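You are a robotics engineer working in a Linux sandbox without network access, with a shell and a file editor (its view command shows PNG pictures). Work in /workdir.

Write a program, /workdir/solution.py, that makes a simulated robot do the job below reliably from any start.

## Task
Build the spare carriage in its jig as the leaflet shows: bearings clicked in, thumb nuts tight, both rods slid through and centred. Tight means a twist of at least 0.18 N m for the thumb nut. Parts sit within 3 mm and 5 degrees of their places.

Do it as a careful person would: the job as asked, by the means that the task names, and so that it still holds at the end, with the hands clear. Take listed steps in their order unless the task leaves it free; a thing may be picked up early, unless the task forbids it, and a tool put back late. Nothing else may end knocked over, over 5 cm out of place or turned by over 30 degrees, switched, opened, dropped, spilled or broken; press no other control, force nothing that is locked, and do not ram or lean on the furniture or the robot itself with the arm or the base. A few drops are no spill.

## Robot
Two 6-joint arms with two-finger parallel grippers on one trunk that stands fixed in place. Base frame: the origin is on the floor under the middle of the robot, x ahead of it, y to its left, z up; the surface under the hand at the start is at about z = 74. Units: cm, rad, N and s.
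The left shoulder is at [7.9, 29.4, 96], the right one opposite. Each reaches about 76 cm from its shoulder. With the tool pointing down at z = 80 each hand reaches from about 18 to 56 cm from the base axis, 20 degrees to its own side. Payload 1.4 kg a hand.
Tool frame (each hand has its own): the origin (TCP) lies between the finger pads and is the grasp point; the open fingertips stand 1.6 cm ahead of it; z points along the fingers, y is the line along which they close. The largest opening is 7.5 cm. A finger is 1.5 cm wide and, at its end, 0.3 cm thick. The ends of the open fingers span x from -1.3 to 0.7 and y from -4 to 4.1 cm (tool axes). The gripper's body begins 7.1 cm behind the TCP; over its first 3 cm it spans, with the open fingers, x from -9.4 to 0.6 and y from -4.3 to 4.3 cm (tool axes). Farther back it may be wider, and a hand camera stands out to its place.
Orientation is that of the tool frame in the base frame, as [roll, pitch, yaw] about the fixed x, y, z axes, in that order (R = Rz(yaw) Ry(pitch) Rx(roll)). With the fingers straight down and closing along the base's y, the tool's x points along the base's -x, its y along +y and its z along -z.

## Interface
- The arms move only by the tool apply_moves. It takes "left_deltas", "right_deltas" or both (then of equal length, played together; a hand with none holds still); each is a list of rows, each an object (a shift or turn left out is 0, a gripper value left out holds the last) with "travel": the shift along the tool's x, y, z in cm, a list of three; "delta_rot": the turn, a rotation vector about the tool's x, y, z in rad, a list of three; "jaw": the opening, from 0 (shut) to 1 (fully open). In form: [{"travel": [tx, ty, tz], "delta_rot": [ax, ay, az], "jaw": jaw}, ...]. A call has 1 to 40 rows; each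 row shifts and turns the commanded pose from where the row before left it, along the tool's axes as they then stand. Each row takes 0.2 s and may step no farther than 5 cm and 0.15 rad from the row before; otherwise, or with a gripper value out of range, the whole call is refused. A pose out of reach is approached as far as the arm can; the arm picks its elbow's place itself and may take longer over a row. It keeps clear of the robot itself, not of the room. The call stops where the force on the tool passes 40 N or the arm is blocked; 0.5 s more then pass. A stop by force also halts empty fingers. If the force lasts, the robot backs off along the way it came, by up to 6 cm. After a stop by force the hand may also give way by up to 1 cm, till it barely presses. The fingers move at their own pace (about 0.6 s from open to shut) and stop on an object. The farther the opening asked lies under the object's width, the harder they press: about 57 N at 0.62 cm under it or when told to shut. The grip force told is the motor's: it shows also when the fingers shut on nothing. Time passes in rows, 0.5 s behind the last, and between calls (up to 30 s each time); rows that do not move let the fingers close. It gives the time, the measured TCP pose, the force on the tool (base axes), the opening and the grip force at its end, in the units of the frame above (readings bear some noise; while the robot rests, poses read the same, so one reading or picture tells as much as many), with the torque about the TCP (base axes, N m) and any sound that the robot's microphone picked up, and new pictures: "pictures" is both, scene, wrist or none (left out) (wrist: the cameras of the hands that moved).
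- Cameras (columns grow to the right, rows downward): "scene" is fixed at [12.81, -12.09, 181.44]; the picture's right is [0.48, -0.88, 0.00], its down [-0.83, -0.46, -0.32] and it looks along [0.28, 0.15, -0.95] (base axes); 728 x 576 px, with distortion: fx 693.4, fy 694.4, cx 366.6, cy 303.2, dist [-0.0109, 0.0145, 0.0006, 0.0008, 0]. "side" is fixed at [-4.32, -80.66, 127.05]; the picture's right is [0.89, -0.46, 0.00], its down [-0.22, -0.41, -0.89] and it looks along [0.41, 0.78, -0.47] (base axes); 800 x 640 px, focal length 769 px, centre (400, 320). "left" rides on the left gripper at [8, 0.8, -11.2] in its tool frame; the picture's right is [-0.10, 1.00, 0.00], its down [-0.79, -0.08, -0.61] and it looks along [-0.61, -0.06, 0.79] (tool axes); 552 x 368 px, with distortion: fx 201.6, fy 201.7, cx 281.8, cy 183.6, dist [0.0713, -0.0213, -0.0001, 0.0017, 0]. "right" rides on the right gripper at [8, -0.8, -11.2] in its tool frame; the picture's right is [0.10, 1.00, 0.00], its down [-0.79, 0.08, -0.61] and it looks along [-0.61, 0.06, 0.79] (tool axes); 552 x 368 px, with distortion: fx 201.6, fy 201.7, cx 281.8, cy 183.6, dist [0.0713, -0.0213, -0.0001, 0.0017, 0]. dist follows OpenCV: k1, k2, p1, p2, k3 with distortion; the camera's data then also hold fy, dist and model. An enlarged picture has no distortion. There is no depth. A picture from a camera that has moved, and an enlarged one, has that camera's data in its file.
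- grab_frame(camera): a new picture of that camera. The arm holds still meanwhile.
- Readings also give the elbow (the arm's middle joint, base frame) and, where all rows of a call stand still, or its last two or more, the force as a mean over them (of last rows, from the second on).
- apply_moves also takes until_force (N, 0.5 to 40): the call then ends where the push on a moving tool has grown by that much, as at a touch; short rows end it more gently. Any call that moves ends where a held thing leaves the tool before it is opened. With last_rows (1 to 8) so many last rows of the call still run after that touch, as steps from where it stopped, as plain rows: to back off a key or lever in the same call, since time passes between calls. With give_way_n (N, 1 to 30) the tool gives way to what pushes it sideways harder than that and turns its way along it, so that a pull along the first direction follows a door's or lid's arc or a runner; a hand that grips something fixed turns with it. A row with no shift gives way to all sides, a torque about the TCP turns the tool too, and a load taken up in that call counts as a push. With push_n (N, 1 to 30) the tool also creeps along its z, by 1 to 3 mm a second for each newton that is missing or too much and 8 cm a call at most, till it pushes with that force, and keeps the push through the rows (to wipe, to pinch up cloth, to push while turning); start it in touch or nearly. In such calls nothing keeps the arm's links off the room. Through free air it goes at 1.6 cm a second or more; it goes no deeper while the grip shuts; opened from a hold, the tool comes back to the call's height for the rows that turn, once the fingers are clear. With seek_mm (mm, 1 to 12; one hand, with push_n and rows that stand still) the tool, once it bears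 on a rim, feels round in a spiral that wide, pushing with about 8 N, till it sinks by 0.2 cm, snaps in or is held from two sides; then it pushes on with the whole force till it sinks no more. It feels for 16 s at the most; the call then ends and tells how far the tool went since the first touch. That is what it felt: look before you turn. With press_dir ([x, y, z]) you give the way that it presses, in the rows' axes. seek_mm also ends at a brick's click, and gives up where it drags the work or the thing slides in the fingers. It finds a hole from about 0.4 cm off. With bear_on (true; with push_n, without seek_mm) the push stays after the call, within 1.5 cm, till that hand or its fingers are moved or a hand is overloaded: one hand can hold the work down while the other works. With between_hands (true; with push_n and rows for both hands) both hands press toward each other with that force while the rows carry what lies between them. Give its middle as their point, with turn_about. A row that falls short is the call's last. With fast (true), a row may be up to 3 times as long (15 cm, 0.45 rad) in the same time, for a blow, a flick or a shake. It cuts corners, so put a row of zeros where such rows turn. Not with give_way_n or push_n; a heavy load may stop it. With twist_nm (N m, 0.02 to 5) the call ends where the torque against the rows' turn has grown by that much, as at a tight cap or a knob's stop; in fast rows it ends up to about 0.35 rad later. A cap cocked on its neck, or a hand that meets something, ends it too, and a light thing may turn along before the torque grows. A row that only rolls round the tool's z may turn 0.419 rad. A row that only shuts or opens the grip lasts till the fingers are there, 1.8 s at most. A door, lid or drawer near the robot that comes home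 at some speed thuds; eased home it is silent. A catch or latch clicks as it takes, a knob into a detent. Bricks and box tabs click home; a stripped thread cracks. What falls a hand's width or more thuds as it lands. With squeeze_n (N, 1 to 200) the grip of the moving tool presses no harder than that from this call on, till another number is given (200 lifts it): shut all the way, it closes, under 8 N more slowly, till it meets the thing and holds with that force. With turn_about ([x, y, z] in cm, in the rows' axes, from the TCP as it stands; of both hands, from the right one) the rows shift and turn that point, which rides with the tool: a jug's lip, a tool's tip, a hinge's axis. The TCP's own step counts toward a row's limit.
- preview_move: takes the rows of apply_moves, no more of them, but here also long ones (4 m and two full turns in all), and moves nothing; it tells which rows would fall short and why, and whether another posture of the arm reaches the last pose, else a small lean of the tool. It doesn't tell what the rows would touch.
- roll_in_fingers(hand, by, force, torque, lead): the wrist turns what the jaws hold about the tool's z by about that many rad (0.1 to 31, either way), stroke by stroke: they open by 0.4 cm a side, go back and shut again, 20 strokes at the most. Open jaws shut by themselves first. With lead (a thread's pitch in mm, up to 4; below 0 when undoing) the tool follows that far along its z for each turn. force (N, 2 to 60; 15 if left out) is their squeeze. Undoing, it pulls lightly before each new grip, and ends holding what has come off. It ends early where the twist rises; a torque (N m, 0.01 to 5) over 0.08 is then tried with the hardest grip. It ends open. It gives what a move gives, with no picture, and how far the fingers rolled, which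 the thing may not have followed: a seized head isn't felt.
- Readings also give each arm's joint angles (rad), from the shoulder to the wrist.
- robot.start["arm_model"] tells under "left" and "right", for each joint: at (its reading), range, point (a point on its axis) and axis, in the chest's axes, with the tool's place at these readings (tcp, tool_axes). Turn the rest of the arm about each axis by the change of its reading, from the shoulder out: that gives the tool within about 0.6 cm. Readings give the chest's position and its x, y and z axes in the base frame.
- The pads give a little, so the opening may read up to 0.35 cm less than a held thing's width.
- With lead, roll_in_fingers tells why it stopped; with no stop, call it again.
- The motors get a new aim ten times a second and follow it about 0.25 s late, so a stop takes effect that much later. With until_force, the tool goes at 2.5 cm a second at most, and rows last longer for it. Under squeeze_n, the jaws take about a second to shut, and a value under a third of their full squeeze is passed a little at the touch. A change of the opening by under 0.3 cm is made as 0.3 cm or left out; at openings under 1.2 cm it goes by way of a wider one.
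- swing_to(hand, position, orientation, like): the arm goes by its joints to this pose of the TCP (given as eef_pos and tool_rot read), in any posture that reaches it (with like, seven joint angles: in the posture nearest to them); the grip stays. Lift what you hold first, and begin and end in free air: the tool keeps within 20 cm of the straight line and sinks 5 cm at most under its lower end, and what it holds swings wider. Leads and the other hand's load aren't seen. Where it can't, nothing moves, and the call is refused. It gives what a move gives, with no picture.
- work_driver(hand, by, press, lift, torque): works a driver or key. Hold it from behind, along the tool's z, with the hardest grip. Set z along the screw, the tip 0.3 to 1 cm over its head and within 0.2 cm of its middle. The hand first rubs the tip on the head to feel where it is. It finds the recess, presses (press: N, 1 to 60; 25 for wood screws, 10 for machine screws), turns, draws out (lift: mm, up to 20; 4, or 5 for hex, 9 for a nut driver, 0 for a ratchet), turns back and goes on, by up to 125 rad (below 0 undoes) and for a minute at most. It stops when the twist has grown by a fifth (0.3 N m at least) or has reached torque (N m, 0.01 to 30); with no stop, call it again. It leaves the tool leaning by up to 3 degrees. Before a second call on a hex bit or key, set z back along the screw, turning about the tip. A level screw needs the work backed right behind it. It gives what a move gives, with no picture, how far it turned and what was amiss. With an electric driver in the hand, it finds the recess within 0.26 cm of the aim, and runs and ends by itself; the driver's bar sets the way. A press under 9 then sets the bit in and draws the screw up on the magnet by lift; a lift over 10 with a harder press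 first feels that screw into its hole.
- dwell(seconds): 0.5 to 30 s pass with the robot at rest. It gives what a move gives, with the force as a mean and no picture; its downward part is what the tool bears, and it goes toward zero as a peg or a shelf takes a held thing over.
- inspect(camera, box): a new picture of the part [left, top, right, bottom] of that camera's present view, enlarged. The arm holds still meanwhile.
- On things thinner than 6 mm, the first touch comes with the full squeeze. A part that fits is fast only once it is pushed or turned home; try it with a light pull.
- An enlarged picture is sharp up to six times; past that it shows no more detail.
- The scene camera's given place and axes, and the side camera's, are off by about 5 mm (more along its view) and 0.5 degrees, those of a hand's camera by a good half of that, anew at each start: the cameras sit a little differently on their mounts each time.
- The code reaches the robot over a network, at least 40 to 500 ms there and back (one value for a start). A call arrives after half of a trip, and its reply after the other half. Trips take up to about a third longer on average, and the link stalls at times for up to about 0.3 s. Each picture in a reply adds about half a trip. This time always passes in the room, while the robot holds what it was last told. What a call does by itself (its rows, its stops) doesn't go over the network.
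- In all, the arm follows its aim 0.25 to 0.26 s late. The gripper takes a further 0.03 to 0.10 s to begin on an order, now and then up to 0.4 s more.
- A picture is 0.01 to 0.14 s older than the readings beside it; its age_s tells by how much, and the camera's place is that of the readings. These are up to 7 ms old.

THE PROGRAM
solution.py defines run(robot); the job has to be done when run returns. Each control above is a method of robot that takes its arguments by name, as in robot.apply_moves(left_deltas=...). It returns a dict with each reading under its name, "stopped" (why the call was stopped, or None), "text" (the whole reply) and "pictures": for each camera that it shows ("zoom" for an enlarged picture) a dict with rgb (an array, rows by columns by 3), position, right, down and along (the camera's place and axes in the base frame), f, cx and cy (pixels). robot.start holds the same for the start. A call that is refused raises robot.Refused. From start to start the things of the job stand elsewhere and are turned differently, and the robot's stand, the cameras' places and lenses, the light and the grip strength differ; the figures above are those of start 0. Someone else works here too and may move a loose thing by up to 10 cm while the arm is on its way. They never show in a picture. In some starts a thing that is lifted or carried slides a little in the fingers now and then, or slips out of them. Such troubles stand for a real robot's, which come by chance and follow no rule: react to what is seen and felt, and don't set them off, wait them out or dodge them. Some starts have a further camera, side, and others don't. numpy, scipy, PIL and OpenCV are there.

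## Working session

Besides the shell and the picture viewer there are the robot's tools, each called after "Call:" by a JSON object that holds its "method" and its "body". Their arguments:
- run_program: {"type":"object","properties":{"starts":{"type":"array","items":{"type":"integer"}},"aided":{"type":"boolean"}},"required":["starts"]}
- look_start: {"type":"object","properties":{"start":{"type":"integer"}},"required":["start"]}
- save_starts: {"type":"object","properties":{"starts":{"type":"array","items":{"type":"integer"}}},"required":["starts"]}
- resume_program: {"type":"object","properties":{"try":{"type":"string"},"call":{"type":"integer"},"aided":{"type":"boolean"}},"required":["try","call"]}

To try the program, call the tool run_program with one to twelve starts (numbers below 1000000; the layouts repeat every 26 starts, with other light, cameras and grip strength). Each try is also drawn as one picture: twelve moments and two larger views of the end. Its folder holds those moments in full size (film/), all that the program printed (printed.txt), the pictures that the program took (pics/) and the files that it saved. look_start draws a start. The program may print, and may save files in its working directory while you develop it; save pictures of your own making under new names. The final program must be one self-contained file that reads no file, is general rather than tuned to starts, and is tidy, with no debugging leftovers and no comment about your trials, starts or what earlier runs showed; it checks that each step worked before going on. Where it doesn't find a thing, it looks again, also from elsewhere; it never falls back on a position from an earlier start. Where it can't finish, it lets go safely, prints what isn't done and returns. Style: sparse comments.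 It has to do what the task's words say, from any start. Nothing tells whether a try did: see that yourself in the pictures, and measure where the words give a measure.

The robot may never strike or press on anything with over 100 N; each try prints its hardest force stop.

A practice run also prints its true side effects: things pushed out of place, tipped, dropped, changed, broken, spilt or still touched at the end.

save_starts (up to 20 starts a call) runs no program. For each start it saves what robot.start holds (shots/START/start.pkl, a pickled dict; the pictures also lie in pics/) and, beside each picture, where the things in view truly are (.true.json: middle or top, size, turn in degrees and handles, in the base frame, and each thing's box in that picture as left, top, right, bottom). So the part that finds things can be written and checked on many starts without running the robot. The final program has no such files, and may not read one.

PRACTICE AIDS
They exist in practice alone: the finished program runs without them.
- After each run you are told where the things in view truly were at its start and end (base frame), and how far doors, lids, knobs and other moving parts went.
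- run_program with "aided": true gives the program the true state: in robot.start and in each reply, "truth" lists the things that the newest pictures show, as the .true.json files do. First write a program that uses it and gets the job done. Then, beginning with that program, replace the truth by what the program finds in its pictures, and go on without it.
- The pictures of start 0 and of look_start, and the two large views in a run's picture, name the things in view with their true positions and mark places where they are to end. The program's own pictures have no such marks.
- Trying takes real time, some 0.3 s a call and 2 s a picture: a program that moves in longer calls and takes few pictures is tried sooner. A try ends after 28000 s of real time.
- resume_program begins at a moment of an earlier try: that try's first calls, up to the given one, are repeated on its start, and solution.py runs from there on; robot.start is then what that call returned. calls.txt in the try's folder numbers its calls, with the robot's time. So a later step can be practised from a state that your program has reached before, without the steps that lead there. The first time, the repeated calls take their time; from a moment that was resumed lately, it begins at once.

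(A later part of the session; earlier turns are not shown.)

```bash
cd /workdir; for s in 1096; do echo == $s; sed -n '/fixtures/,$p' runs/015_start$s/log.txt | cut -c1-200; done; for s in 1100 1116; do echo == $s; grep -E "CHECK|turn|nut|stands|stud|strokes|text|entering|seated" runs/015_start$s/log.txt | cut -c1-200; done
```

```text
== 1096
    77 c46 fixtures [('jig', 0.0, array([48.57,  0.56])), ('parts board', 0.76, array([48.25, 25.75])), ('cover rest', 0.57, array([ 35. , -23.5])), ('rod rest', 0.45, array([ 33.75, -24.  ])), ('leaf
    77 c46 travel left [ 40.  42. 100.] rise 0 least 9.00
    83 c49 travel left [42.  4. 98.] rise 0 least 9.00
    88 c52 travel left [24. 24. 97.] rise 0 least 9.00
    92 c55 travel left [ 55.  36. 102.] rise 0 least 9.00
    96 c58 travel left [26. 48. 98.] rise 0 least 9.00
   101 c59 travel right [ 40. -42. 100.] rise 0 least 9.00
   104 c62 travel right [42. -4. 98.] rise 0 least 9.00
   109 c65 travel right [ 24. -24.  97.] rise 0 least 9.00
   113 c68 travel right [ 55. -36. 101.] rise 0 least 9.00
   118 c71 fixtures [('jig', 0.0, array([48.57,  0.56])), ('parts board', 0.74, array([48.25, 26.25])), ('cover rest', 0.57, array([ 34.75, -23.75])), ('rod rest', 0.47, array([ 33.5, -24. ])), ('leaf
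   118 c71 Traceback (most recent call last):
  File "solution.py", line 2079, in run
    main(job,extra)
    ~~~~^^^^^^^^^^^
  File "solution.py", line 2090, in main
    job.build()
    ~~~~~~~~~^^
  File "solution.py", line 2008, in build
    self.survey()
    ~~~~~~~~~~~^^
  File "solution.py", line 1433, in survey
    raise Stuck("the cover or the rods were not found")
<run_path>.Stuck: the cover or the rods were not found

== 1100
    69 c46 part nut [36.61  6.77 74.65] [0. 0. 1.] 1.97
    69 c46 part nut [ 46.86 -11.43  74.65] [-0.  0.  1.] 1.80
    69 c46 CHECKPOINT spacer call 46
    97 c60 CHECKPOINT held call 60
   111 c71 entering (0, 0) [0.   0.13 0.1 ]
   116 c75 seated 0.83 162 [-0.19 -0.01  0.1  -2.3  -3.05  0.52]
   116 c75 CHECKPOINT spacer call 75
   136 c88 CHECKPOINT held call 88
   148 c96 entering (0, 0) [ 0.02  0.13 -0.15]
   154 c100 seated 0.91 150 [-0.05  0.05  0.11 -2.84 -2.49 -0.05]
   154 c100 CHECKPOINT cover call 100
   179 c114 CHECKPOINT held call 114
   193 c125 entering (0, 0) [0.13 0.08 0.03]
   197 c129 seated 0.80 134 [ 0.01 -0.04  0.11  0.32  0.89  0.03]
   197 c129 CHECKPOINT nut call 129
   197 c129 plan nut [36.61  6.77 74.65] left direct True merit 2.78 z [ 0.  0. -1.] y [0.64 0.77 0.  ] (np.int64(0), np.int64(0), np.int64(-12), np.int64(0), np.int64(0), np.int64(5))
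   211 c132   seen nut [36.78  6.59 74.65] [0. 0. 1.] [  0.87   0.9  174.     1.87]
   215 c135 measure nut 0.58 284 [-0.14 -0.12 -0.23] [-0.02  0.06  1.  ]
   225 c143 held nut 0.47 268 27 [-0.11 -0.02  0.12  0.26 -2.54  0.23] w 2.49
   225 c143 CHECKPOINT held call 143
   231 c148 held nut 0.44 269 27 [-0.01  0.    0.02  0.01 -0.42 -0.3 ] w 2.49
   239 c154 on stud [-0.02  0.07  0.12]
   239 c156 held nut 0.44 270 27 [-0.01 -0.    0.02  0.15 -0.43 -0.17] w 2.49
   239 c156   stands [-0.13  0.2   0.06]
   243 c157 turn -0.90 did [-0.    0.01 -0.88] at [ 0.1   0.33 -0.82] [-0.005, -0.056, 0.015, 0.004, -0.013, -0.021] [0.05, -0.22, 0.13] 2.49
   243 c159 held nut 0.50 268 27 [-0.06  0.01  0.07 -0.38 -3.34 -0.11] w 2.49
   243 c159   stands [0.15 0.11 0.92]
   247 c162 CHECKPOINT nut on call 162
   247 c162 strokes left 5.00 71.27 -128.73
   261 c167 nut 0.11 257 [0.03 4.75 3.08] [-0.   -0.02  1.  ]
   277 c171 turn -3.49 did [-0.01  0.02  2.8 ] at [ 0.11 -0.43 -0.02] [0.009, -0.04, 0.016, -0.001, -0.005, -0.019] [-0.03, -0.04, 0.13] 2.49
   289 c176 nut 0.28 261 [0.19 4.74 2.94] [ 0.02 -0.03  1.  ]
   303 c179 turn -3.49 did [-0.    0.02  2.8 ] at [ 0.12 -0.41 -0.1 ] [0.009, -0.05, 0.028, -0.008, -0.003, -0.019] [-0.06, -0.09, 0.13] 2.53
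   316 c184 nut 0.26 262 [0.2  4.65 3.03] [ 0.01 -0.02  1.  ]
   330 c187 turn -3.49 did [-0.01  0.03  2.8 ] at [ 0.14 -0.44 -0.06] [0.009, -0.047, 0.024, -0.004, -0.003, -0.018] [-0.01, 0.11, 0.12] 2.47
   342 c192 nut 0.24 257 [0.19 4.72 2.88] [ 0.01 -0.01  1.  ]
   358 c196 turn -3.49 did [-0.01  0.03  2.8 ] at [ 0.17 -0.43 -0.04] [0.013, -0.042, 0.015, 0.003, -0.002, -0.017] [0.05, 0.07, 0.15] 2.51
   370 c201 nut 0.13 260 [0.19 4.71 2.92] [ 0.01 -0.03  1.  ]
   385 c204 turn -3.49 did [-0.    0.02  2.79] at [ 0.04 -0.44  0.01] [0.013, -0.044, 0.025, -0.012, -0.001, -0.011] [0.06, 0.13, 0.1] 2.49
   397 c209 nut 0.10 253 [0.02 4.8  3.  ] [0.01 0.   1.  ]
   413 c213 turn -3.49 did [0.   0.02 2.79] at [-0.2  -0.38  0.04] [0.013, -0.041, 0.02, 0.026, -0.0, -0.013] [0.01, 0.04, 0.1] 2.45
   425 c218 nut 0.52 262 [0.18 4.76 3.41] [-0.    0.04  1.  ]
   427 c220 seated 0.59 258 [ 0.1   0.05  0.16 -0.41 -1.77  0.5 ]
   427 c220 CHECKPOINT end call 220
== 1116
    68 c46 part nut [34.59 20.31 74.96] [-0.18 -0.17  0.97] 1.90
    68 c46 part nut [39.59 21.76 74.65] [-0.  0.  1.] 1.86
    68 c46 CHECKPOINT spacer call 46
    99 c57 CHECKPOINT held call 57
   112 c68 entering (0, 0) [0.05 0.04 0.24]
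   117 c72 seated 0.78 143 [-0.1  -0.09  0.16  2.33 -2.6   0.47]
   117 c72 CHECKPOINT spacer call 72
   139 c87 CHECKPOINT held call 87
   151 c96 entering (0, 0) [-0.01 -0.03 -0.01]
   157 c100 seated 0.91 112 [ 0.11  0.05 -0.02  0.61 -2.13  1.53]
   157 c100 CHECKPOINT cover call 100
   177 c113 CHECKPOINT held call 113
   190 c124 entering (0, 0) [0.04 0.01 0.02]
   195 c128 seated 0.91 102 [-0.24 -0.04 -0.08  0.45 -0.45 -0.3 ]
   195 c128 CHECKPOINT nut call 128
   195 c128 plan nut [39.59 21.76 74.65] left direct True merit 2.71 z [ 0.4  -0.14 -0.91] y [0.34 0.94 0.  ] (np.int64(-5), np.int64(0), np.int64(-11), np.int64(1), np.int64(0), np.int64(5))
   207 c131   seen nut [35.06 20.   74.65] [ 0. -0.  1.] [  1.01   0.82 175.     1.92]
   207 c131   seen nut [40.23 21.45 74.65] [-0.  0.  1.] [  0.95   0.85 165.     1.91]
   210 c134 measure nut 0.54 267 [-0.01 -0.   -0.28] [-0.03  0.01  1.  ]
   217 c139 held nut 0.60 219 27 [-0.   -0.02 -0.09  0.13  1.13  0.34] w 2.42
   217 c139 CHECKPOINT held call 139
   224 c144 held nut 0.57 217 27 [-0.02  0.    0.07  0.08 -2.65 -0.36] w 2.42
   231 c150 on stud [-0.12  0.03  0.1 ]
   231 c152 held nut 0.52 215 27 [-0.15 -0.01  0.22 -0.51 -0.47 -0.01] w 2.42
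   231 c152   stands [-0.33  0.05  0.3 ]
   235 c153 turn -0.90 did [-0.   -0.   -0.89] at [ 0.08 -0.21 -0.39] [-0.011, 0.02, -0.015, 0.028, -0.017, -0.017] [-0.03, -0.17, 0.12] 2.42
   235 c155 held nut 0.63 221 1 [ 0.15  0.02 -0.26  0.36  2.42  0.4 ] w 2.42
   235 c155   stands [-0.15  0.16  0.6 ]
   238 c158 CHECKPOINT nut on call 158
   238 c158 strokes right 5.00 130.82 -69.18
   255 c163 nut 0.51 262 [0.08 4.96 3.59] [-0.02  0.03  1.  ]
   269 c167 turn -3.49 did [-0.03  0.01  2.8 ] at [ 0.4  -0.16 -0.2 ] [-0.008, -0.042, 0.019, -0.012, -0.002, 0.019] [0.01, -0.06, 0.1] 2.50
   281 c172 nut 0.56 258 [0.07 4.84 3.49] [-0.02  0.03  1.  ]
   294 c176 turn -3.49 did [-0.02  0.    2.8 ] at [ 0.3  -0.15 -0.16] [-0.007, -0.039, 0.009, 0.006, -0.027, 0.015] [-0.28, 0.15, 0.09] 2.44
   306 c181 nut 0.57 260 [0.06 4.86 3.43] [-0.02  0.02  1.  ]
   321 c186 turn -3.49 did [-0.02 -0.    2.8 ] at [ 0.5  -0.09 -0.16] [-0.006, -0.044, 0.018, -0.012, -0.026, 0.018] [-0.11, -0.06, 0.09] 2.48
   334 c191 nut 0.54 266 [0.15 4.84 3.4 ] [-0.03  0.03  1.  ]
   346 c194 turn -3.49 did [-0.02 -0.    2.8 ] at [ 0.47 -0.11 -0.21] [-0.006, -0.044, 0.019, -0.01, -0.025, 0.016] [-0.09, -0.1, 0.07] 2.50
   358 c199 nut 0.57 257 [0.11 4.87 3.31] [-0.02  0.03  1.  ]
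   370 c202 turn -3.49 did [-0.02  0.    2.79] at [ 0.4  -0.22 -0.18] [-0.006, -0.042, 0.022, -0.017, 0.004, 0.014] [-0.11, 0.08, 0.08] 2.44
   383 c207 nut 0.55 257 [0.1  4.87 3.26] [-0.02  0.02  1.  ]
   396 c210 turn -3.49 did [-0.02  0.    2.8 ] at [ 0.49 -0.2  -0.16] [-0.005, -0.046, 0.033, -0.022, 0.005, 0.02] [-0.05, -0.12, 0.11] 2.49
   408 c215 nut 0.53 257 [0.15 4.85 3.22] [-0.02  0.03  1.  ]
   410 c217 seated 0.00 0 [-0. -0.  0.  0.  0.  0.]
   410 c217 CHECKPOINT end call 217
```

```bash
cd /workdir; for s in 1093 1099; do echo == $s; sed -n '/CHECKPOINT/,$p' runs/015_start$s/log.txt | grep -v travel | sed 's/(np.int.*//' | cut -c1-160 | head -70; done
```

```text
== 1093
   122 c71 CHECKPOINT idler call 71
   122 c71 plan idler [61.75 -2.99 74.7 ] right direct True merit 2.42 z [ 0.6   0.35 -0.72] y [-0.5   0.87  0.  ] 
   144 c73 glimpse 0.83 341 [-0.35  0.12  0.4 ]
   144 c73 refit parts board 0.85 137 [0.23 0.19 0.07]
   144 c73   seen idler [62.06 -2.86 74.7 ] [-0.  0.  1.] [  0.92   0.84 117.     1.86]
   148 c76 measure idler 0.65 180 [ 0.01  0.06 -0.3 ] [-0.01 -0.01  1.  ]
   154 c80 at grip [-0.09 -0.04 -0.05]
   156 c81 shut 1.67 of 1.80
   158 c83 held idler 0.73 162 1 [-0.04  0.02 -0.   -0.58 -0.42 -0.19] w 1.67
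   158 c83 CHECKPOINT held call 83
   162 c85 sight right doubt 0.07 sup 0.95 591 [ 0.04  0.06  0.05 -0.05 -0.28  0.04]
   164 c88 held idler 0.72 158 1 [-0.02  0.03  0.04  0.05 -0.22 -0.39] w 1.67
   164 c88 register 0.80 1184 [-0.06  0.06 -0.01] [0.04 0.   0.32]
   164 c88 line up [-0.15 -0.   -0.15]
   171 c93 lined [0.   0.08 0.15]
   173 c94 entering (0, 0) [-0.1 -0.   0. ]
   175 c95 down [-0.12 -0.03 -0.25]
   178 c98 seated 0.67 139 [-0.02 -0.05  0.02  0.13 -0.23  0.18]
   178 c98 CHECKPOINT idler call 98
   178 c98 plan idler [36.9   1.31 74.7 ] right direct True merit 2.58 z [ 0.26  0.22 -0.94] y [-0.64  0.77  0.  ] 
   185 c100   seen idler [37.44  0.99 74.7 ] [-0.  0.  1.] [  0.96   0.91 116.     1.97]
   189 c103 measure idler 0.81 185 [-0.04 -0.05  0.09] [-0.03 -0.04  1.  ]
   194 c106 at grip [0.04 0.11 0.01]
   196 c107 shut 1.60 of 1.80
   198 c109 held idler 0.68 152 1 [ 0.    0.03 -0.01 -0.03 -2.47 -0.15] w 1.60
   198 c109 stage [ 44.87 -10.11  75.95] [0.04 0.02 1.  ]
   205 c112 touch 0.00 0.07
   206 c113 touch 0.25 0.19
   209 c115 plan idler [45.33 -9.77 74.7 ] right direct True merit 2.58 z [ 0.3   0.17 -0.94] y [-0.5   0.87  0.  ] 
   213 c117 glimpse 0.88 249 [ 0.28  0.14 -0.34]
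   213 c117   seen idler [ 45.01 -10.04  74.7 ] [0. 0. 1.] [  0.85   0.92 116.     1.88]
   213 c117   seen bearing [37.74 -8.43 74.75] [-0.95  0.33 -0.  ] [ 0.44  0.89 73.    1.43]
   213 c117   seen bearing [ 49.49 -13.61  74.84] [ 0.12  0.99 -0.07] [ 0.45  0.67 70.    1.22]
   218 c120 measure idler 0.83 186 [0.03 0.06 0.32] [-0.03 -0.02  1.  ]
   223 c123 at grip [ 0.03 -0.04  0.01]
   225 c124 shut 1.60 of 1.80
   227 c126 held idler 0.70 149 1 [-0.06  0.03  0.04 -0.23 -1.57  0.03] w 1.60
   227 c126 stage [ 43.34 -11.63  75.97] [0.05 0.03 1.  ]
   233 c129 touch 0.00 0.21
   236 c131 plan idler [ 43.77 -11.4   74.7 ] right direct True merit 2.51 z [ 0.3   0.17 -0.94] y [-0.5   0.87  0.  ] 
   239 c133 glimpse 0.83 175 [ 0.1  -0.   -0.36]
   239 c133   seen idler [ 43.29 -11.75  74.7 ] [-0. -0.  1.] [  0.81   0.91 119.     1.81]
   239 c133   seen bearing [37.7  -8.48 74.88] [-0.93  0.35 -0.11] [ 0.59  0.95 79.    1.64]
   239 c133   seen bearing [ 49.52 -13.58  74.75] [0.06 1.   0.  ] [ 0.48  0.73 73.    1.3 ]
   244 c136 measure idler 0.83 183 [0.05 0.1  0.33] [-0.03 -0.02  1.  ]
   249 c139 at grip [0.03 0.13 0.03]
   251 c140 shut 1.60 of 1.80
   253 c142 held idler 0.70 149 1 [-0.02  0.03  0.02 -0.38 -2.11 -0.12] w 1.60
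   253 c142 stage [ 43.37 -11.61  75.96] [0.05 0.02 1.  ]
   259 c145 touch 0.00 0.01
   260 c146 touch 0.25 0.22
   264 c148 plan idler [ 43.47 -11.46  74.7 ] right direct True merit 2.49 z [ 0.3   0.17 -0.94] y [-0.5   0.87  0.  ] 
   267 c150   seen idler [ 43.4 -11.5  74.7] [-0. -0.  1.] [  0.89   0.9  115.     1.89]
   267 c150   seen bearing [37.63 -8.49 74.75] [-0.95  0.31  0.  ] [ 0.56  0.94 71.    1.6 ]
   267 c150   seen bearing [ 49.3  -13.69  74.85] [ 0.13  0.99 -0.08] [  0.48   0.64 107.     1.17]
   271 c153 measure idler 0.83 179 [0.05 0.13 0.02] [-0.03 -0.03  1.  ]
   278 c158 at grip [-0.11 -0.1   0.04]
   281 c159 shut 1.63 of 1.80
   283 c161 held idler 0.71 160 1 [-0.01  0.03  0.03 -0.47 -1.44  0.09] w 1.63
   283 c161 stage [ 43.4  -10.09  75.92] [-0.02 -0.02  1.  ]
   289 c164 touch 0.00 -0.07
   290 c165 touch 0.25 0.19
   294 c167 plan idler [43.58 -9.87 74.7 ] right direct True merit 2.49 z [ 0.3   0.17 -0.94] y [-0.5   0.87  0.  ] 
   296 c169   seen idler [43.52 -9.95 74.7 ] [-0.  0.  1.] [  0.87   0.91 117.     1.87]
   296 c169   seen bearing [37.57 -8.56 74.75] [-0.95  0.32  0.  ] [ 0.73  0.94 83.    1.77]
   296 c169   seen bearing [ 49.18 -13.61  74.88] [ 0.14  0.98 -0.11] [ 0.46  0.75 69.    1.32]
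   302 c172 measure idler 0.84 184 [0.04 0.02 0.03] [-0.03 -0.03  1.  ]
   311 c179 at grip [ 0.09  0.01 -0.08]
   313 c180 shut 1.60 of 1.80
   315 c182 held idler 0.73 154 1 [-0.02  0.03  0.04 -1.21 -1.59  0.12] w 1.60
== 1099
    69 c46 CHECKPOINT idler call 46
    69 c46 plan idler [61.72 10.46 74.7 ] left direct True merit 2.65 z [ 0.47 -0.17 -0.87] y [0.34 0.94 0.  ] 
    82 c48 refit parts board 0.93 231 [-0.08 -0.28  0.02]
    82 c48   seen idler [61.83 10.01 74.7 ] [-0.  0.  1.] [  0.97   0.92 116.     1.99]
    85 c51 measure idler 0.82 199 [-0.11 -0.02 -0.19] [-0.02  0.01  1.  ]
    90 c56 at grip [ 0.13 -0.22  0.07]
    92 c57 shut 1.61 of 1.80
    94 c59 held idler 0.71 164 1 [-0.15 -0.02  0.    0.15 -0.08  0.27] w 1.61
    94 c59 CHECKPOINT held call 59
    98 c61 sight left doubt 0.08 sup 0.92 738 [-0.07  0.01  0.04  0.    0.23 -0.04]
   100 c64 held idler 0.63 163 1 [-0.01  0.    0.02 -0.17 -0.25  0.14] w 1.61
   100 c64 register 0.80 1128 [-0.01  0.02 -0.03] [-0.08  0.09  0.01]
   100 c64 line up [-0.28 -0.05 -0.05]
   105 c69 lined [ 0.06 -0.1   0.04]
   107 c70 entering (0, 0) [-0.47  0.3  -0.79]
   107 c72 held idler 0.66 164 1 [ 0.01 -0.   -0.01  0.66  0.16 -0.25] w 1.61
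   107 c72 register 0.85 1112 [-0.01  0.02  0.03] [ 0.03 -0.19 -0.1 ]
   107 c72   stands [-0.44  0.32  0.05]
   114 c78 lined [ 0.11 -0.09  0.11]
   116 c79 entering (0, 0) [-0.04  0.04  0.24]
   117 c80 down [-0.05  0.11 -0.24]
   120 c83 seated 0.80 166 [ 0.01 -0.04  0.03 -0.03 -0.01 -0.53]
   120 c83 CHECKPOINT idler call 83
   120 c83 plan idler [49.41 16.1  75.5 ] left direct True merit 2.49 z [ 0.42 -0.07 -0.91] y [0.17 0.98 0.  ] 
   125 c85 refit parts board 0.86 165 [ 0.41 -0.04 -0.06]
   125 c85 refit cover 0.97 101 [ 0.18  0.1  -0.01]
   125 c85   seen idler [49.37 16.14 75.5 ] [ 0. -0.  1.] [  0.89   0.86 108.     1.85]
   125 c85   seen bearing [52.04 10.76 74.75] [ 0.99 -0.17 -0.  ] [  0.79   0.8  148.     1.73]
   128 c88 measure idler 0.79 194 [-0.07 -0.02 -0.07] [-0.03  0.01  1.  ]
   131 c90 at grip [-0.01  0.06  0.07]
   133 c91 shut 1.61 of 1.80
   135 c93 held idler 0.71 157 1 [-0.01 -0.01 -0.    0.23 -1.75 -0.07] w 1.61
   135 c93 stage [40.37 -9.85 75.91] [ 0.04 -0.04  1.  ]
   143 c96 touch 0.00 0.12
   145 c97 touch 0.25 0.33
   148 c99 plan idler [ 40.55 -10.01  74.7 ] right direct True merit 2.51 z [ 0.3   0.17 -0.94] y [-0.5   0.87  0.  ] 
   160 c102   seen idler [40.67 -9.74 74.7 ] [0. 0. 1.] [  0.99   0.9  113.     1.99]
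   160 c102   seen bearing [42.7  -2.76 74.75] [0.23 0.97 0.  ] [  0.4    0.73 103.     1.28]
   164 c105 measure idler 0.83 177 [ 0.    0.12 -0.02] [-0.03 -0.02  1.  ]
   167 c108 at grip [-0.01  0.04 -0.16]
   169 c109 shut 1.68 of 1.80
   171 c111 held idler 0.72 155 1 [-0.03  0.01  0.05 -0.94 -1.59 -0.03] w 1.68
   171 c111 stage [ 49.27 -14.51  76.14] [ 0.06 -0.02  1.  ]
   177 c114 touch 0.00 0.11
   178 c115 touch 0.25 0.14
   179 c116 touch 0.50 0.34
   182 c118 plan idler [ 49.59 -14.43  74.7 ] right direct True merit 2.51 z [ 0.32  0.12 -0.94] y [-0.34  0.94  0.  ] 
   185 c120   seen idler [ 49.52 -14.43  74.7 ] [-0.  0.  1.] [  0.97   0.91 115.     1.99]
   189 c123 measure idler 0.83 179 [ 0.07  0.02 -0.07] [-0.04 -0.01  1.  ]
   191 c125 at grip [-0.1   0.03 -0.04]
   193 c126 shut 1.68 of 1.80
   195 c128 held idler 0.74 159 1 [-0.06  0.04  0.03 -0.84 -1.66  0.17] w 1.68
   195 c128 stage [ 49.41 -14.56  76.01] [0.06 0.   1.  ]
   200 c131 touch 0.00 -0.03
   202 c132 touch 0.25 0.20
   204 c134 plan idler [ 49.3  -14.69  74.7 ] right direct True merit 2.51 z [ 0.32  0.12 -0.94] y [-0.34  0.94  0.  ] 
   207 c136   seen idler [ 49.29 -14.79  74.7 ] [0. 0. 1.] [  0.96   0.9  116.     1.96]
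   210 c139 measure idler 0.82 182 [0.02 0.05 0.01] [-0.04 -0.01  1.  ]
   216 c144 at grip [-0.05 -0.03 -0.04]
   218 c145 shut 1.59 of 1.80
   220 c147 held idler 0.76 155 1 [-0.12  0.01  0.05 -0.6  -1.38 -0.09] w 1.59
   220 c147 stage [ 49.42 -14.53  76.01] [-0.02 -0.02  1.  ]
   225 c150 touch 0.00 -0.06
   226 c151 touch 0.25 0.15
   227 c152 touch 0.50 0.39
   230 c154 plan idler [ 49.57 -14.49  74.7 ] right direct True merit 2.51 z [ 0.32  0.12 -0.94] y [-0.34  0.94  0.  ] 
   233 c156   seen idler [ 49.53 -14.6   74.7 ] [-0. -0.  1.] [  0.97   0.91 118.     1.97]
   236 c159 measure idler 0.83 180 [ 0.03  0.09 -0.  ] [-0.04 -0.01  1.  ]
   243 c165 at grip [ 0.26 -0.02  0.12]
   245 c166 shut 1.63 of 1.80
```

```bash
cd /workdir; for s in 1094 1109 1107; do echo == $s; sed -n '/CHECKPOINT/,$p' runs/015_start$s/log.txt | grep -vE "travel|seen|glimpse|refit|sight|at grip" | sed 's/(np.int.*//' | cut -c1-170 | head -90; done
```

```text
== 1094
    71 c46 CHECKPOINT bearing call 46
    71 c46 plan bearing [58.67  2.94 74.84] right direct True merit 2.61 z [ 0.53  0.37 -0.77] y [-0.57  0.82  0.  ] 
    95 c52 measure bearing 0.85 149 [ 0.03 -0.03 -0.  ] [-0.57  0.82  0.01]
   102 c58 shut 2.36 of 2.40
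   104 c60 held bearing 0.83 163 4 [-0.15  0.02 -0.2   0.83 -5.32  0.88] w 2.36
   104 c60 CHECKPOINT held call 60
   110 c65 held bearing 0.84 136 1 [ 0.02 -0.01 -0.02  0.62  0.16  0.57] w 2.36
   110 c65 register 0.91 770 [ 0.02  0.03 -0.03] [-0.08 -0.45  0.08]
   110 c65 line up [-0.2  -0.   -0.19]
   114 c68 on clip [ 0.05  0.04 -0.2 ]
   117 c71 seated 0.78 129 [ 0.06 -0.11  0.07  0.42 -0.03  0.22]
   117 c71 click right 10.00 52.54
   125 c77 press 6  [0.27 0.07 0.05] [-8.0, -2.6, 9.0] [0.002, 0.062, 0.037, -0.004, -0.001, 0.003]
   126 c78 press 14  [0.39 0.09 0.19] [4.4, 1.5, 18.8] [0.008, 0.11, 0.06, -0.001, 0.002, 0.003]
   128 c79    text right heard: snap
   128 c79 press 16 snap [0.45 0.07 0.26] [4.2, 0.4, 21.1] [0.011, 0.123, 0.067, 0.0, 0.001, 0.004]
   130 c81 CHECKPOINT bearing call 81
   130 c81 plan bearing [ 36.32 -22.59  74.75] right direct True merit 2.74 z [ 0.25 -0.08 -0.97] y [0.31 0.95 0.  ] 
   138 c86 measure bearing 0.83 162 [ 0.11  0.19 -0.15] [ 0.31  0.95 -0.01]
   144 c91 shut 2.36 of 2.40
   146 c93 held bearing 0.92 153 1 [-0.01 -0.    0.    0.75  1.3   0.  ] w 2.36
   146 c93 CHECKPOINT held call 93
   154 c98 held bearing 0.69 150 1 [-0.   -0.    0.    0.16  4.42  0.18] w 2.36
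   154 c98 register 0.92 791 [-0.05  0.04  0.01] [-0.34 -0.14 -0.02]
   154 c98 line up [-0.02 -0.02  0.13]
   158 c101 on clip [ 0.03  0.   -0.05]
   161 c104 seated 0.86 117 [-0.06 -0.03 -0.11  1.5   0.78  0.68]
   161 c104 click right 5.00 50.36
   170 c111 press 6  [ 0.32  0.12 -0.02] [1.6, -1.1, 9.1] [0.005, 0.062, 0.036, -0.001, 0.001, 0.002]
   171 c112    text right heard: snap
   171 c112 press 14 snap [0.46 0.16 0.22] [2.3, -0.8, 17.9] [0.01, 0.113, 0.052, 0.008, -0.0, 0.002]
   174 c114 CHECKPOINT rod call 114
   174 c114 plan rod [ 44.45 -39.37  76.  ] right direct True merit 2.67 z [-0.03 -0.57 -0.82] y [ 1.   -0.05  0.  ] (35, 12.0)
   180 c117 measure rod 0.44 199 [ 0.04 -0.3   0.04] [ 0.03  1.   -0.  ]
   180 c117 plan rod [ 44.45 -39.37  76.  ] right direct True merit 2.67 z [-0.03 -0.57 -0.82] y [ 1.   -0.05  0.  ] (35, 12.0)
   182 c120 measure rod 0.42 186 [ 0.09 -0.31  0.1 ] [ 0.03  1.   -0.  ]
   182 c120 plan rod [ 44.45 -39.37  76.  ] right direct True merit 2.67 z [-0.03 -0.57 -0.82] y [ 1.   -0.05  0.  ] (35, 12.0)
   184 c123 measure rod 0.45 192 [ 0.04 -0.34  0.05] [ 0.03  1.   -0.  ]
   184 c123 plan rod [ 44.45 -39.37  76.  ] right direct True merit 2.67 z [-0.03 -0.57 -0.82] y [ 1.   -0.05  0.  ] (35, 12.0)
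   186 c126 measure rod 0.45 191 [ 0.05 -0.33  0.07] [ 0.03  1.   -0.  ]
   186 c126 plan rod [ 44.45 -39.37  76.  ] right direct True merit 2.67 z [-0.03 -0.57 -0.82] y [ 1.   -0.05  0.  ] (35, 12.0)
   188 c129 measure rod 0.72 206 [ 0.35  0.1  -0.24] [0.07 1.   0.02]
   192 c132 measure rod 0.61 117 [0.12 0.28 0.14] [0.07 1.   0.  ]
   199 c138 shut 0.72 of 0.80
   201 c140 held rod 0.73 93 1 [ 0.03  0.   -0.17  0.05  0.15  0.11] w 0.72
   201 c140 CHECKPOINT held call 140
   217 c148 held rod 0.84 204 1 [-0.02  0.02 -0.01 -0.07 -0.8  -0.04] w 0.72
   217 c148 register 0.90 267 [ 0.05 -0.01 -0.02] [0.06 0.03 0.09]
   217 c148 line up [ 0.28 -0.07  0.12] [-0.58  0.01 -0.25]
   221 c155 held rod 0.77 212 1 [-0.03 -0.01 -0.02  0.07 -0.27  0.02] w 0.72
   221 c155 register 0.80 390 [-0.02  0.3   0.07] [ 0.29 -0.1   0.07]
   221 c155 line up [ 0.07 -0.28 -0.03] [ 0.11 -0.    0.32]
   230 c163 lined [-0.06  0.03 -0.05]
   232 c164 entering (0, 0) [-0.1  -0.08 -0.19]
   235 c166 sliding 4 [-0.07 -0.02 -0.07] [0.011, -0.044, 0.014, -0.013, -0.026, 0.015]
   237 c167 sliding 6.50 [-0.09  0.03 -0.1 ] [0.012, -0.045, 0.015, -0.015, -0.024, 0.017]
   239 c168 sliding 8.60 [-0.12  0.22 -0.15] [0.017, -0.044, 0.014, -0.017, -0.023, 0.019]
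   242 c171 seated 0.89 123 [-0.09  0.   -0.16  1.05 -0.43  0.07]
   242 c171 CHECKPOINT end call 171
== 1109
    69 c46 CHECKPOINT bearing call 46
    69 c46 plan bearing [34.49 -2.04 74.75] left direct True merit 2.50 z [ 0.25 -0.07 -0.97] y [0.28 0.96 0.  ] 
    89 c51 measure bearing 0.85 165 [ 0.09 -0.09 -0.37] [ 0.28  0.96 -0.01]
    93 c54 shut 2.36 of 2.40
    95 c56 held bearing 0.69 148 1 [ 0.05  0.   -0.29  0.69 -9.18  0.63] w 2.36
    95 c56 stage [36.33 -4.   75.84] [ 0.01  1.   -0.01]
   101 c59 touch 0.00 0.10
   102 c60 touch 0.25 0.35
   105 c62 plan bearing [36.03 -4.   74.75] left direct True merit 2.48 z [ 0.26 -0.   -0.97] y [0.02 1.   0.  ] 
   113 c68 measure bearing 0.82 173 [-0.5   0.07 -0.18] [ 0.02  1.   -0.02]
   118 c71 shut 2.32 of 2.40
   120 c73 held bearing 0.67 158 1 [ 0.11  0.   -0.19  0.11  2.84 -0.54] w 2.32
   120 c73 CHECKPOINT held call 73
   126 c78 held bearing 0.84 160 1 [-0.    0.   -0.03 -0.13  3.99  0.03] w 2.32
   126 c78 register 0.81 800 [-0.02 -0.09 -0.02] [ 0.01 -0.14 -0.06]
   126 c78 line up [ 0.04 -0.14  0.13]
   131 c83 on clip [-0.28  0.15 -0.64]
   135 c86 seated 0.71 126 [-0.02 -0.09  0.18 -5.13 -0.2  -1.2 ]
   135 c86 click left 15.00 56.87
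   144 c94 press 6  [-0.5   0.34 -0.13] [6.8, -4.5, 11.4] [-0.0, 0.059, 0.042, -0.002, -0.002, -0.0]
   146 c95 press 14  [-0.42  0.3   0.13] [-7.9, 4.7, 17.1] [0.001, 0.115, 0.052, 0.008, 0.002, 0.004]
   147 c96 press 16  [-0.43  0.3   0.2 ] [2.9, -1.1, 21.2] [0.004, 0.128, 0.065, 0.003, 0.001, 0.004]
   149 c97 press 18  [-0.31  0.25  0.4 ] [5.0, -2.4, 22.8] [0.002, 0.138, 0.071, -0.0, 0.001, 0.005]
   150 c98 press 20  [-0.25  0.23  0.5 ] [4.2, -2.2, 25.0] [0.005, 0.154, 0.076, 0.003, 0.001, 0.006]
   152 c99 press 22  [-0.28  0.24  0.57] [3.8, -2.6, 26.4] [0.006, 0.165, 0.083, 0.005, 0.002, 0.007]
   153 c100 press 24  [-0.24  0.27  0.62] [3.7, -1.5, 29.3] [0.004, 0.177, 0.09, 0.002, 0.0, 0.005]
   154 c101    text left stops so far: 1 | stopped in row 3 (left hand): the arm was blocked (hand on something outside); the commanded pose is now the measured one
   156 c103    text left stops so far: 1
   158 c104    text left stops so far: 1
   158 c104 CHECKPOINT bearing call 104
   158 c104 plan bearing [29.8   5.06 74.84] right direct True merit 2.42 z [-0.23  0.12 -0.97] y [-0.45 -0.89  0.  ] 
   165 c105    text left stops so far: 1
   173 c106    text right stops so far: 1
   174 c107    text right stops so far: 1
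   176 c109    text right stops so far: 1
   178 c110    text right stops so far: 1
   178 c111 measure bearing 0.53 134 [-0.08 -0.13 -0.29] [0.37 0.93 0.01]
   179 c112    text right stops so far: 1
   180 c113    text right stops so far: 1
   181 c114    text right stops so far: 1
   182 c115    text right stops so far: 1
   183 c116    text right stops so far: 1
   184 c117    text right stops so far: 1
   185 c118    text right stops so far: 1
   186 c119    text right stops so far: 1
   186 c119 shut 2.36 of 2.40
   188 c120    text right stops so far: 1
   188 c121 held bearing 0.72 150 9 [ 0.17  0.01 -0.53 -0.35  1.86  0.04] w 2.36
   188 c121 stage [ 49.85 -14.51  75.68] [0.   1.   0.01]
   197 c122    text right stops so far: 1
   199 c123    text right stops so far: 1
   200 c124    text right stops so far: 1
   202 c125    text right stops so far: 1
   202 c125 touch 0.00 -0.17
   203 c126    text right stops so far: 1
   203 c126 touch 0.25 0.06
   204 c127    text right stops so far: 1
   204 c127 touch 0.50 0.27
   206 c128    text right stops so far: 1
   208 c129    text right stops so far: 1
   208 c129 plan bearing [ 49.03 -14.77  74.75] right direct True merit 2.52 z [ 0.26  0.   -0.97] y [-0.  1.  0.] 
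   211 c130    text right stops so far: 1
   213 c132    text right stops so far: 1
   214 c133    text right stops so far: 1
   214 c134 measure bearing 0.79 161 [-0.01 -0.04 -0.24] [ 0.    1.   -0.01]
   215 c135    text right stops so far: 1
   216 c136    text right stops so far: 1
   217 c137    text right stops so far: 1
   219 c138    text right stops so far: 1
   220 c139    text right stops so far: 1
   220 c139 shut 2.36 of 2.40
   222 c140    text right stops so far: 1
   222 c141 held bearing 0.86 138 1 [ 0.15  0.   -0.2   0.84  4.88  0.12] w 2.36
   222 c141 stage [ 49.76 -14.5   75.89] [ 0.    1.   -0.01]
   225 c142    text right stops so far: 1
   226 c143    text right stops so far: 1
   227 c144    text right stops so far: 1
   227 c144 touch 0.00 0.03
   228 c145    text right stops so far: 1
   228 c145 touch 0.25 0.26
   229 c146    text right stops so far: 1
   231 c147    text right stops so far: 1
   231 c147 plan bearing [ 49.35 -14.5   74.75] right direct True merit 2.52 z [ 0.26 -0.   -0.97] y [0. 1. 0.] 
   234 c148    text right stops so far: 1
   236 c150    text right stops so far: 1
   237 c151    text right stops so far: 1
   237 c152 measure bearing 0.79 141 [-0.13 -0.03  0.05] [ 0.    1.   -0.01]
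   239 c153    text right stops so far: 1
   240 c154    text right stops so far: 1
   241 c155    text right stops so far: 1
== 1107
    69 c46 CHECKPOINT bearing call 46
    69 c46 plan bearing [54.24 10.37 74.86] left direct True merit 2.91 z [ 0.25 -0.05 -0.97] y [0.19 0.98 0.  ] 
    84 c49 plan bearing [61.16 10.58 74.75] left direct True merit 2.62 z [ 0.48 -0.14 -0.87] y [0.28 0.96 0.  ] 
    90 c54 measure bearing 0.87 197 [-0.17  0.02  0.07] [0.26 0.97 0.02]
    94 c57 shut 2.34 of 2.40
    96 c59 held bearing 0.88 143 1 [ 0.03  0.    0.03 -0.2   0.72 -0.53] w 2.34
    96 c59 CHECKPOINT held call 59
   102 c64 held bearing 0.92 143 1 [-0.    0.    0.01 -0.37  1.85 -0.13] w 2.34
   102 c64 register 0.94 694 [ 0.05 -0.11 -0.08] [-0.06 -0.37  0.06]
   102 c64 line up [ 0.2  -0.1   0.11]
   108 c69 on clip [-0.07 -0.09 -0.06]
   111 c72 seated 0.89 135 [-0.09  0.14  0.09 -0.8  -0.7  -0.33]
   111 c72 click left 5.00 49.69
   120 c80 press 6  [ 0.11 -0.28  0.02] [8.7, -3.2, 12.2] [0.008, 0.052, 0.035, 0.002, 0.004, 0.003]
   121 c81 press 14  [ 0.25 -0.25  0.24] [3.5, -0.4, 17.5] [0.012, 0.102, 0.059, 0.001, 0.002, 0.003]
   123 c82    text left heard: snap
   123 c82 press 16 snap [ 0.29 -0.23  0.33] [3.3, 0.2, 20.1] [0.015, 0.116, 0.066, 0.002, 0.001, 0.005]
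   126 c84 CHECKPOINT bearing call 84
   126 c84 plan bearing [60.67 -3.17 74.86] left direct True merit 2.57 z [ 0.52 -0.38 -0.77] y [0.59 0.81 0.  ] 
   134 c89 measure bearing 0.66 188 [ 0.15 -0.22 -0.32] [0.46 0.89 0.  ]
   139 c93 shut 2.34 of 2.40
   141 c95 held bearing 0.87 171 3 [ 0.01  0.03 -0.43 -0.4   3.11  0.94] w 2.34
   141 c95 CHECKPOINT held call 95
   147 c100 held bearing 0.85 152 1 [-0.01 -0.01  0.01  0.77  3.42  0.6 ] w 2.34
   147 c100 register 0.84 1242 [-0.05 -0.08 -0.05] [ 0.05 -0.07 -0.  ]
   147 c100 line up [ 0.34 -0.5   0.31]
   149 c103 held bearing 0.77 155 1 [-0.    0.01 -0.   -0.49  0.4  -0.51] w 2.34
   149 c103 register 0.86 1385 [0.01 0.03 0.02] [0.19 0.05 0.05]
   149 c103 line up [ 0.04 -0.06  0.4 ]
   154 c107 on clip [-0.04  0.02 -0.09]
   157 c110 seated 0.59 140 [ 0.07  0.04 -0.07  0.04 -0.2  -0.5 ]
   157 c110 click left 10.00 53.92
   169 c118 press 6  [ 0.67 -0.31  0.13] [4.0, -2.1, 11.0] [0.004, 0.061, 0.038, -0.002, 0.003, 0.003]
   170 c119 press 14  [ 0.83 -0.29  0.33] [3.2, -0.5, 18.3] [0.01, 0.108, 0.06, 0.0, 0.003, 0.005]
   172 c120    text left heard: snap
   172 c120 press 16 snap [ 0.9  -0.27  0.39] [2.3, 0.9, 21.3] [0.012, 0.123, 0.067, 0.002, 0.002, 0.004]
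   175 c122 CHECKPOINT rod call 122
   175 c122 plan rod [ 33.15 -24.3   76.  ] left direct True merit 2.55 z [-0.22 -0.54 -0.81] y [ 0.83 -0.54  0.14] (35, 12.0)
   182 c125 measure rod 0.41 231 [ 0.04  0.52 -0.33] [0.55 0.83 0.02]
   182 c125 plan rod [ 33.15 -24.3   76.  ] left direct True merit 2.54 z [-0.22 -0.54 -0.81] y [ 0.83 -0.54  0.14] (35, 12.0)
   184 c128 measure rod 0.49 187 [-0.08 -0.11 -0.08] [ 0.54  0.84 -0.  ]
   184 c128 plan rod [ 33.15 -24.3   76.  ] left direct True merit 2.54 z [-0.22 -0.54 -0.81] y [ 0.83 -0.54  0.14] (35, 12.0)
   187 c131 measure rod 0.41 204 [-0.15  0.29 -0.28] [0.56 0.83 0.02]
   187 c131 plan rod [ 33.15 -24.3   76.  ] left direct True merit 2.54 z [-0.22 -0.54 -0.81] y [ 0.83 -0.54  0.14] (35, 12.0)
   189 c134 measure rod 0.39 216 [-0.06 -0.08 -0.04] [0.54 0.84 0.  ]
   189 c134 plan rod [ 33.15 -24.3   76.  ] left direct True merit 2.54 z [-0.22 -0.54 -0.81] y [ 0.83 -0.54  0.14] (35, 12.0)
   191 c137 measure rod 0.41 226 [-0.09  0.47 -0.22] [0.56 0.83 0.01]
   191 c137 plan rod [ 33.15 -24.3   76.  ] left direct True merit 2.54 z [-0.22 -0.54 -0.81] y [ 0.83 -0.54  0.14] (35, 12.0)
   194 c140 measure rod 0.42 200 [-0.04  0.02 -0.08] [0.54 0.84 0.  ]
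   194 c140 plan rod [ 33.15 -24.3   76.  ] left direct True merit 2.54 z [-0.22 -0.54 -0.81] y [ 0.83 -0.54  0.14] (35, 12.0)
   196 c143 measure rod 0.46 207 [-0.26 -0.43  0.03] [ 0.54  0.84 -0.  ]
   196 c143 plan rod [ 33.15 -24.3   76.  ] left direct True merit 2.54 z [-0.22 -0.54 -0.81] y [ 0.83 -0.54  0.14] (35, 12.0)
   198 c146 measure rod 0.40 218 [-0.08  0.23 -0.24] [0.55 0.83 0.01]
   198 c146 plan rod [ 33.15 -24.3   76.  ] left direct True merit 2.54 z [-0.22 -0.54 -0.81] y [ 0.83 -0.54  0.14] (35, 12.0)
   200 c149 measure rod 0.48 204 [-0.25 -0.46  0.04] [ 0.54  0.84 -0.  ]
   200 c149 plan rod [ 33.15 -24.3   76.  ] left direct True merit 2.54 z [-0.22 -0.54 -0.81] y [ 0.83 -0.54  0.14] (35, 12.0)
   203 c152 measure rod 0.44 197 [-0.13 -0.26  0.05] [ 0.54  0.84 -0.  ]
   203 c152 Traceback (most recent call last):
  File "solution.py", line 2079, in run
    main(job,extra)
    ~~~~^^^^^^^^^^^
  File "solution.py", line 2090, in main
    job.build()
    ~~~~~~~~~^^
  File "solution.py", line 2013, in build
    self.mount(kind, place)
    ~~~~~~~~~~^^^^^^^^^^^^^
  File "solution.py", line 1989, in mount
    arm, seat = self.fetch(kind, place)
                ~~~~~~~~~~^^^^^^^^^^^^^
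  File "solution.py", line 1754, in fetch
    raise Stuck("no " + kind.name + " could be fetched")
<run_path>.Stuck: no rod could be fetched
```

```bash
cd /workdir; cat tools/show.py | head -40; python tools/show.py 015_start1092 | tail -22; cat tools/refine.py; cat tools/load.py
```

```text
"""show.py RUN out idx... : pictures from log.pkl with the fits drawn"""
import sys,pickle,numpy as np,cv2
from PIL import Image
sys.path.insert(0,'/workdir/tools'); from mont import mont
def draw(e,k=1,dots=True):
    im=cv2.resize((255*(e['rgb']/255)**0.8).astype(np.uint8),None,fx=k,fy=k,interpolation=cv2.INTER_CUBIC)
    for f in e['fits']*dots:
        for uv,good in f['uv']:
            for p,g in zip(uv,good): cv2.circle(im,tuple(np.round((p+.5)*k*16-8).astype(int).tolist()),14,(0,255,0) if g else (255,0,0),-1,cv2.LINE_AA,4)
    return im
if __name__=='__main__':
    import glob
    L=pickle.load(open(glob.glob('/workdir/runs/'+sys.argv[1]+'*/log.pkl')[0],'rb'))['pics']
    if len(sys.argv)==2:
        for i,e in enumerate(L): print(i,round(e['t']),e['side'],round(e['f']),e['rgb'].shape,e['held'],[(f['tag'],round(f['support'],2)) for f in e['fits']])
    else:
        ims=[]
        for a in sys.argv[2:]:
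            i=int(a.rstrip('n')); im=draw(L[i],1,not a.endswith('n')); cv2.putText(im,str(i),(5,25),0,0.8,(255,255,0),2); ims.append(Image.fromarray(im))
        mont(ims,'/tmp/o.png',2 if len(ims)>1 else 1,None if len(ims)<=4 else (690,460))
44 210 right 399 (372, 552, 3) cover [('held', 0.75), ('reg', 1.0)]
45 210 right 436 (372, 552, 3) cover [('reg', 1.0)]
46 223 right 389 (372, 552, 3) None [('seated', 0.91)]
47 236 left 610 (372, 552, 3) None [('seen', 0.69)]
48 240 left 1215 (372, 552, 3) None [('measure', 0.57)]
49 248 left 1214 (372, 552, 3) nut [('held', 0.82)]
50 252 left 333 (372, 552, 3) nut [('sight', 0.8)]
51 254 left 1214 (372, 552, 3) nut [('held', 0.76), ('reg', 0.76)]
52 254 left 508 (372, 552, 3) nut [('reg', 0.76)]
53 261 left 1214 (372, 552, 3) nut [('held', 0.78), ('reg', 0.76)]
54 261 left 505 (372, 552, 3) nut [('reg', 0.76)]
55 265 left 1214 (372, 552, 3) nut [('held', 0.77), ('reg', 0.77)]
56 265 left 648 (372, 552, 3) nut [('reg', 0.77)]
57 285 right 413 (372, 552, 3) None [('sight', 0.84)]
58 287 right 1151 (372, 552, 3) None [('nut', 0.53)]
59 316 right 1065 (372, 552, 3) None [('nut', 0.56)]
60 343 right 1096 (372, 552, 3) None [('nut', 0.57)]
61 370 right 1096 (372, 552, 3) None [('nut', 0.54)]
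62 396 right 1107 (372, 552, 3) None [('nut', 0.57)]
63 422 right 1107 (372, 552, 3) None [('nut', 0.62)]
64 449 right 1108 (372, 552, 3) None [('nut', 0.56)]
65 452 left 1205 (372, 552, 3) None [('seated', 0.0)]
def refine(P,model,views,names,rounds=3,firm=None,others=None,args=None,reach=4,prior=0.1):
    """views: list of [pics,pose]; joint linearised fit of parameters"""
    firm=stiffness(2,.1) if firm is None else firm
    for rd in range(rounds):
        H=np.eye(len(names))/prior**2; g=np.zeros(len(names)); sup=[]
        for vi,v in enumerate(views):
            ex=(args[vi],) if args else (); S=model(P,*ex); Sd={n:model({**P,n:P[n]+1e-3},*ex) for n in names}
            oth=others[vi] if others else ()
            fm=firm[vi] if isinstance(firm,list) else firm
            f=Fit(v[0],S,v[1],fm,oth,reaches=(reach,reach if rd<rounds-2 else 2.5),prior=v[2] if len(v)>2 else None); v[1]=f.pose; sup.append(f.support)
            rows=[]
            if f.count<5: continue
            A=np.vstack([s.corners[s.edges[:,0]] for s in S]); B=np.vstack([s.corners[s.edges[:,1]] for s in S])
            for o in f.outlines:
                D=B-A; t=np.clip(np.einsum('pec,ec->pe',o.points[:,None]-A,D)/np.maximum((D*D).sum(1),1e-12),0,1)
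                e=np.linalg.norm(A+t[...,None]*D-o.points[:,None],axis=2).argmin(1); t=t[np.arange(len(e)),e][:,None]
                X=f.pose(o.points); gg=o.pic.f/X[:,2:]*np.c_[o.normals,-np.sum(o.normals*X[:,:2],1)/X[:,2]]
                cols=[]
                for n in names:
                    A2=np.vstack([s.corners[s.edges[:,0]] for s in Sd[n]]); B2=np.vstack([s.corners[s.edges[:,1]] for s in Sd[n]])
                    d=((A2-A)[e]*(1-t)+(B2-B)[e]*t)/1e-3
                    cols.append(np.sum(gg*(d@f.pose.R.T),1))
                rows.append(np.c_[np.array(cols).T,gg,np.cross(X-f.pose.p,gg)])
            J=np.vstack(rows); w=f.weight/(1+f.count/40)/.25; M=J.T@(J*w[:,None]); b=J.T@(w*f.miss); k=len(names); M[k:,k:]+=fm
            if len(v)>2: b[k:]+=fm@np.r_[v[2].p-f.pose.p,rotvec(v[2].R@f.pose.R.T)]
            Z=M[:k,k:]@np.linalg.inv(M[k:,k:]); H+=M[:k,:k]-Z@M[k:,:k]; g+=b[:k]-Z@b[k:]
        d=np.linalg.solve(H,g)
        for n,x in zip(names,d): P[n]+=x
    sd=np.sqrt(np.diag(np.linalg.inv(H)))
    print(np.round(sup,2)); print(' '.join(f'{n}={P[n]:.3f}({s:.3f})' for n,s in zip(names,sd)))
def mkpic(e,pose=None):
    R,p=e['pose'] if pose is None else (pose.R,pose.p)
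    return Picture(dict(f=e['f'],cx=e['c'][0],cy=e['c'][1],rgb=e['rgb'],right=R[:,0],down=R[:,1],along=R[:,2],position=p))
def load10(n):
    L=pickle.load(open(f'/workdir/runs/010_start{n}/log.pkl','rb')); jig=Pose(*L[-1]['jig']); out=[]
    for side in('left','right'):
        a=Arm.__new__(Arm); a.kin=Kinematics(side,vec(6,30 if side=='left' else -30,96)); a.side=side
        a.errors=[e for e in L if e['tag']=='cal' and e['side']==side][-1]['errors']
        for e in L:
            if e.get('side')==side and 'rgb' in e:
                pic=mkpic(e,a.model(e['q'],a.errors)@Pose(*e['eye'])); pic.tint=vec(-.16,-.2); pic.tag=e['tag']; pic.side=side; pic.hand=(finger_solids(e['width']),Pose(*e['eye']).inv()); out.append(pic)
    return jig,out
def loadrun(name,call=None):
    import glob
    d=glob.glob('/workdir/runs/'+name+'*')[0]
    L=pickle.load(open(d+'/log.pkl','rb')); pics=[]
    for i,e in enumerate(L['pics']):
        pic=mkpic(e); pic.tint=e['tint']; pic.links=e['links']; pic.side=e['side']; pic.eye=Pose(*e['eye']); pic.hand=(finger_solids(e['width']),pic.eye.inv()); pic.e=e; pic.n=i; pics.append(pic)
    PICS[:]=[dict(fits=[]) for _ in pics]
    S=pickle.load(open(d+'/states.pkl','rb'))
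    job,extra=restore(None,S[call or min(S)])
    return job,pics,L
```

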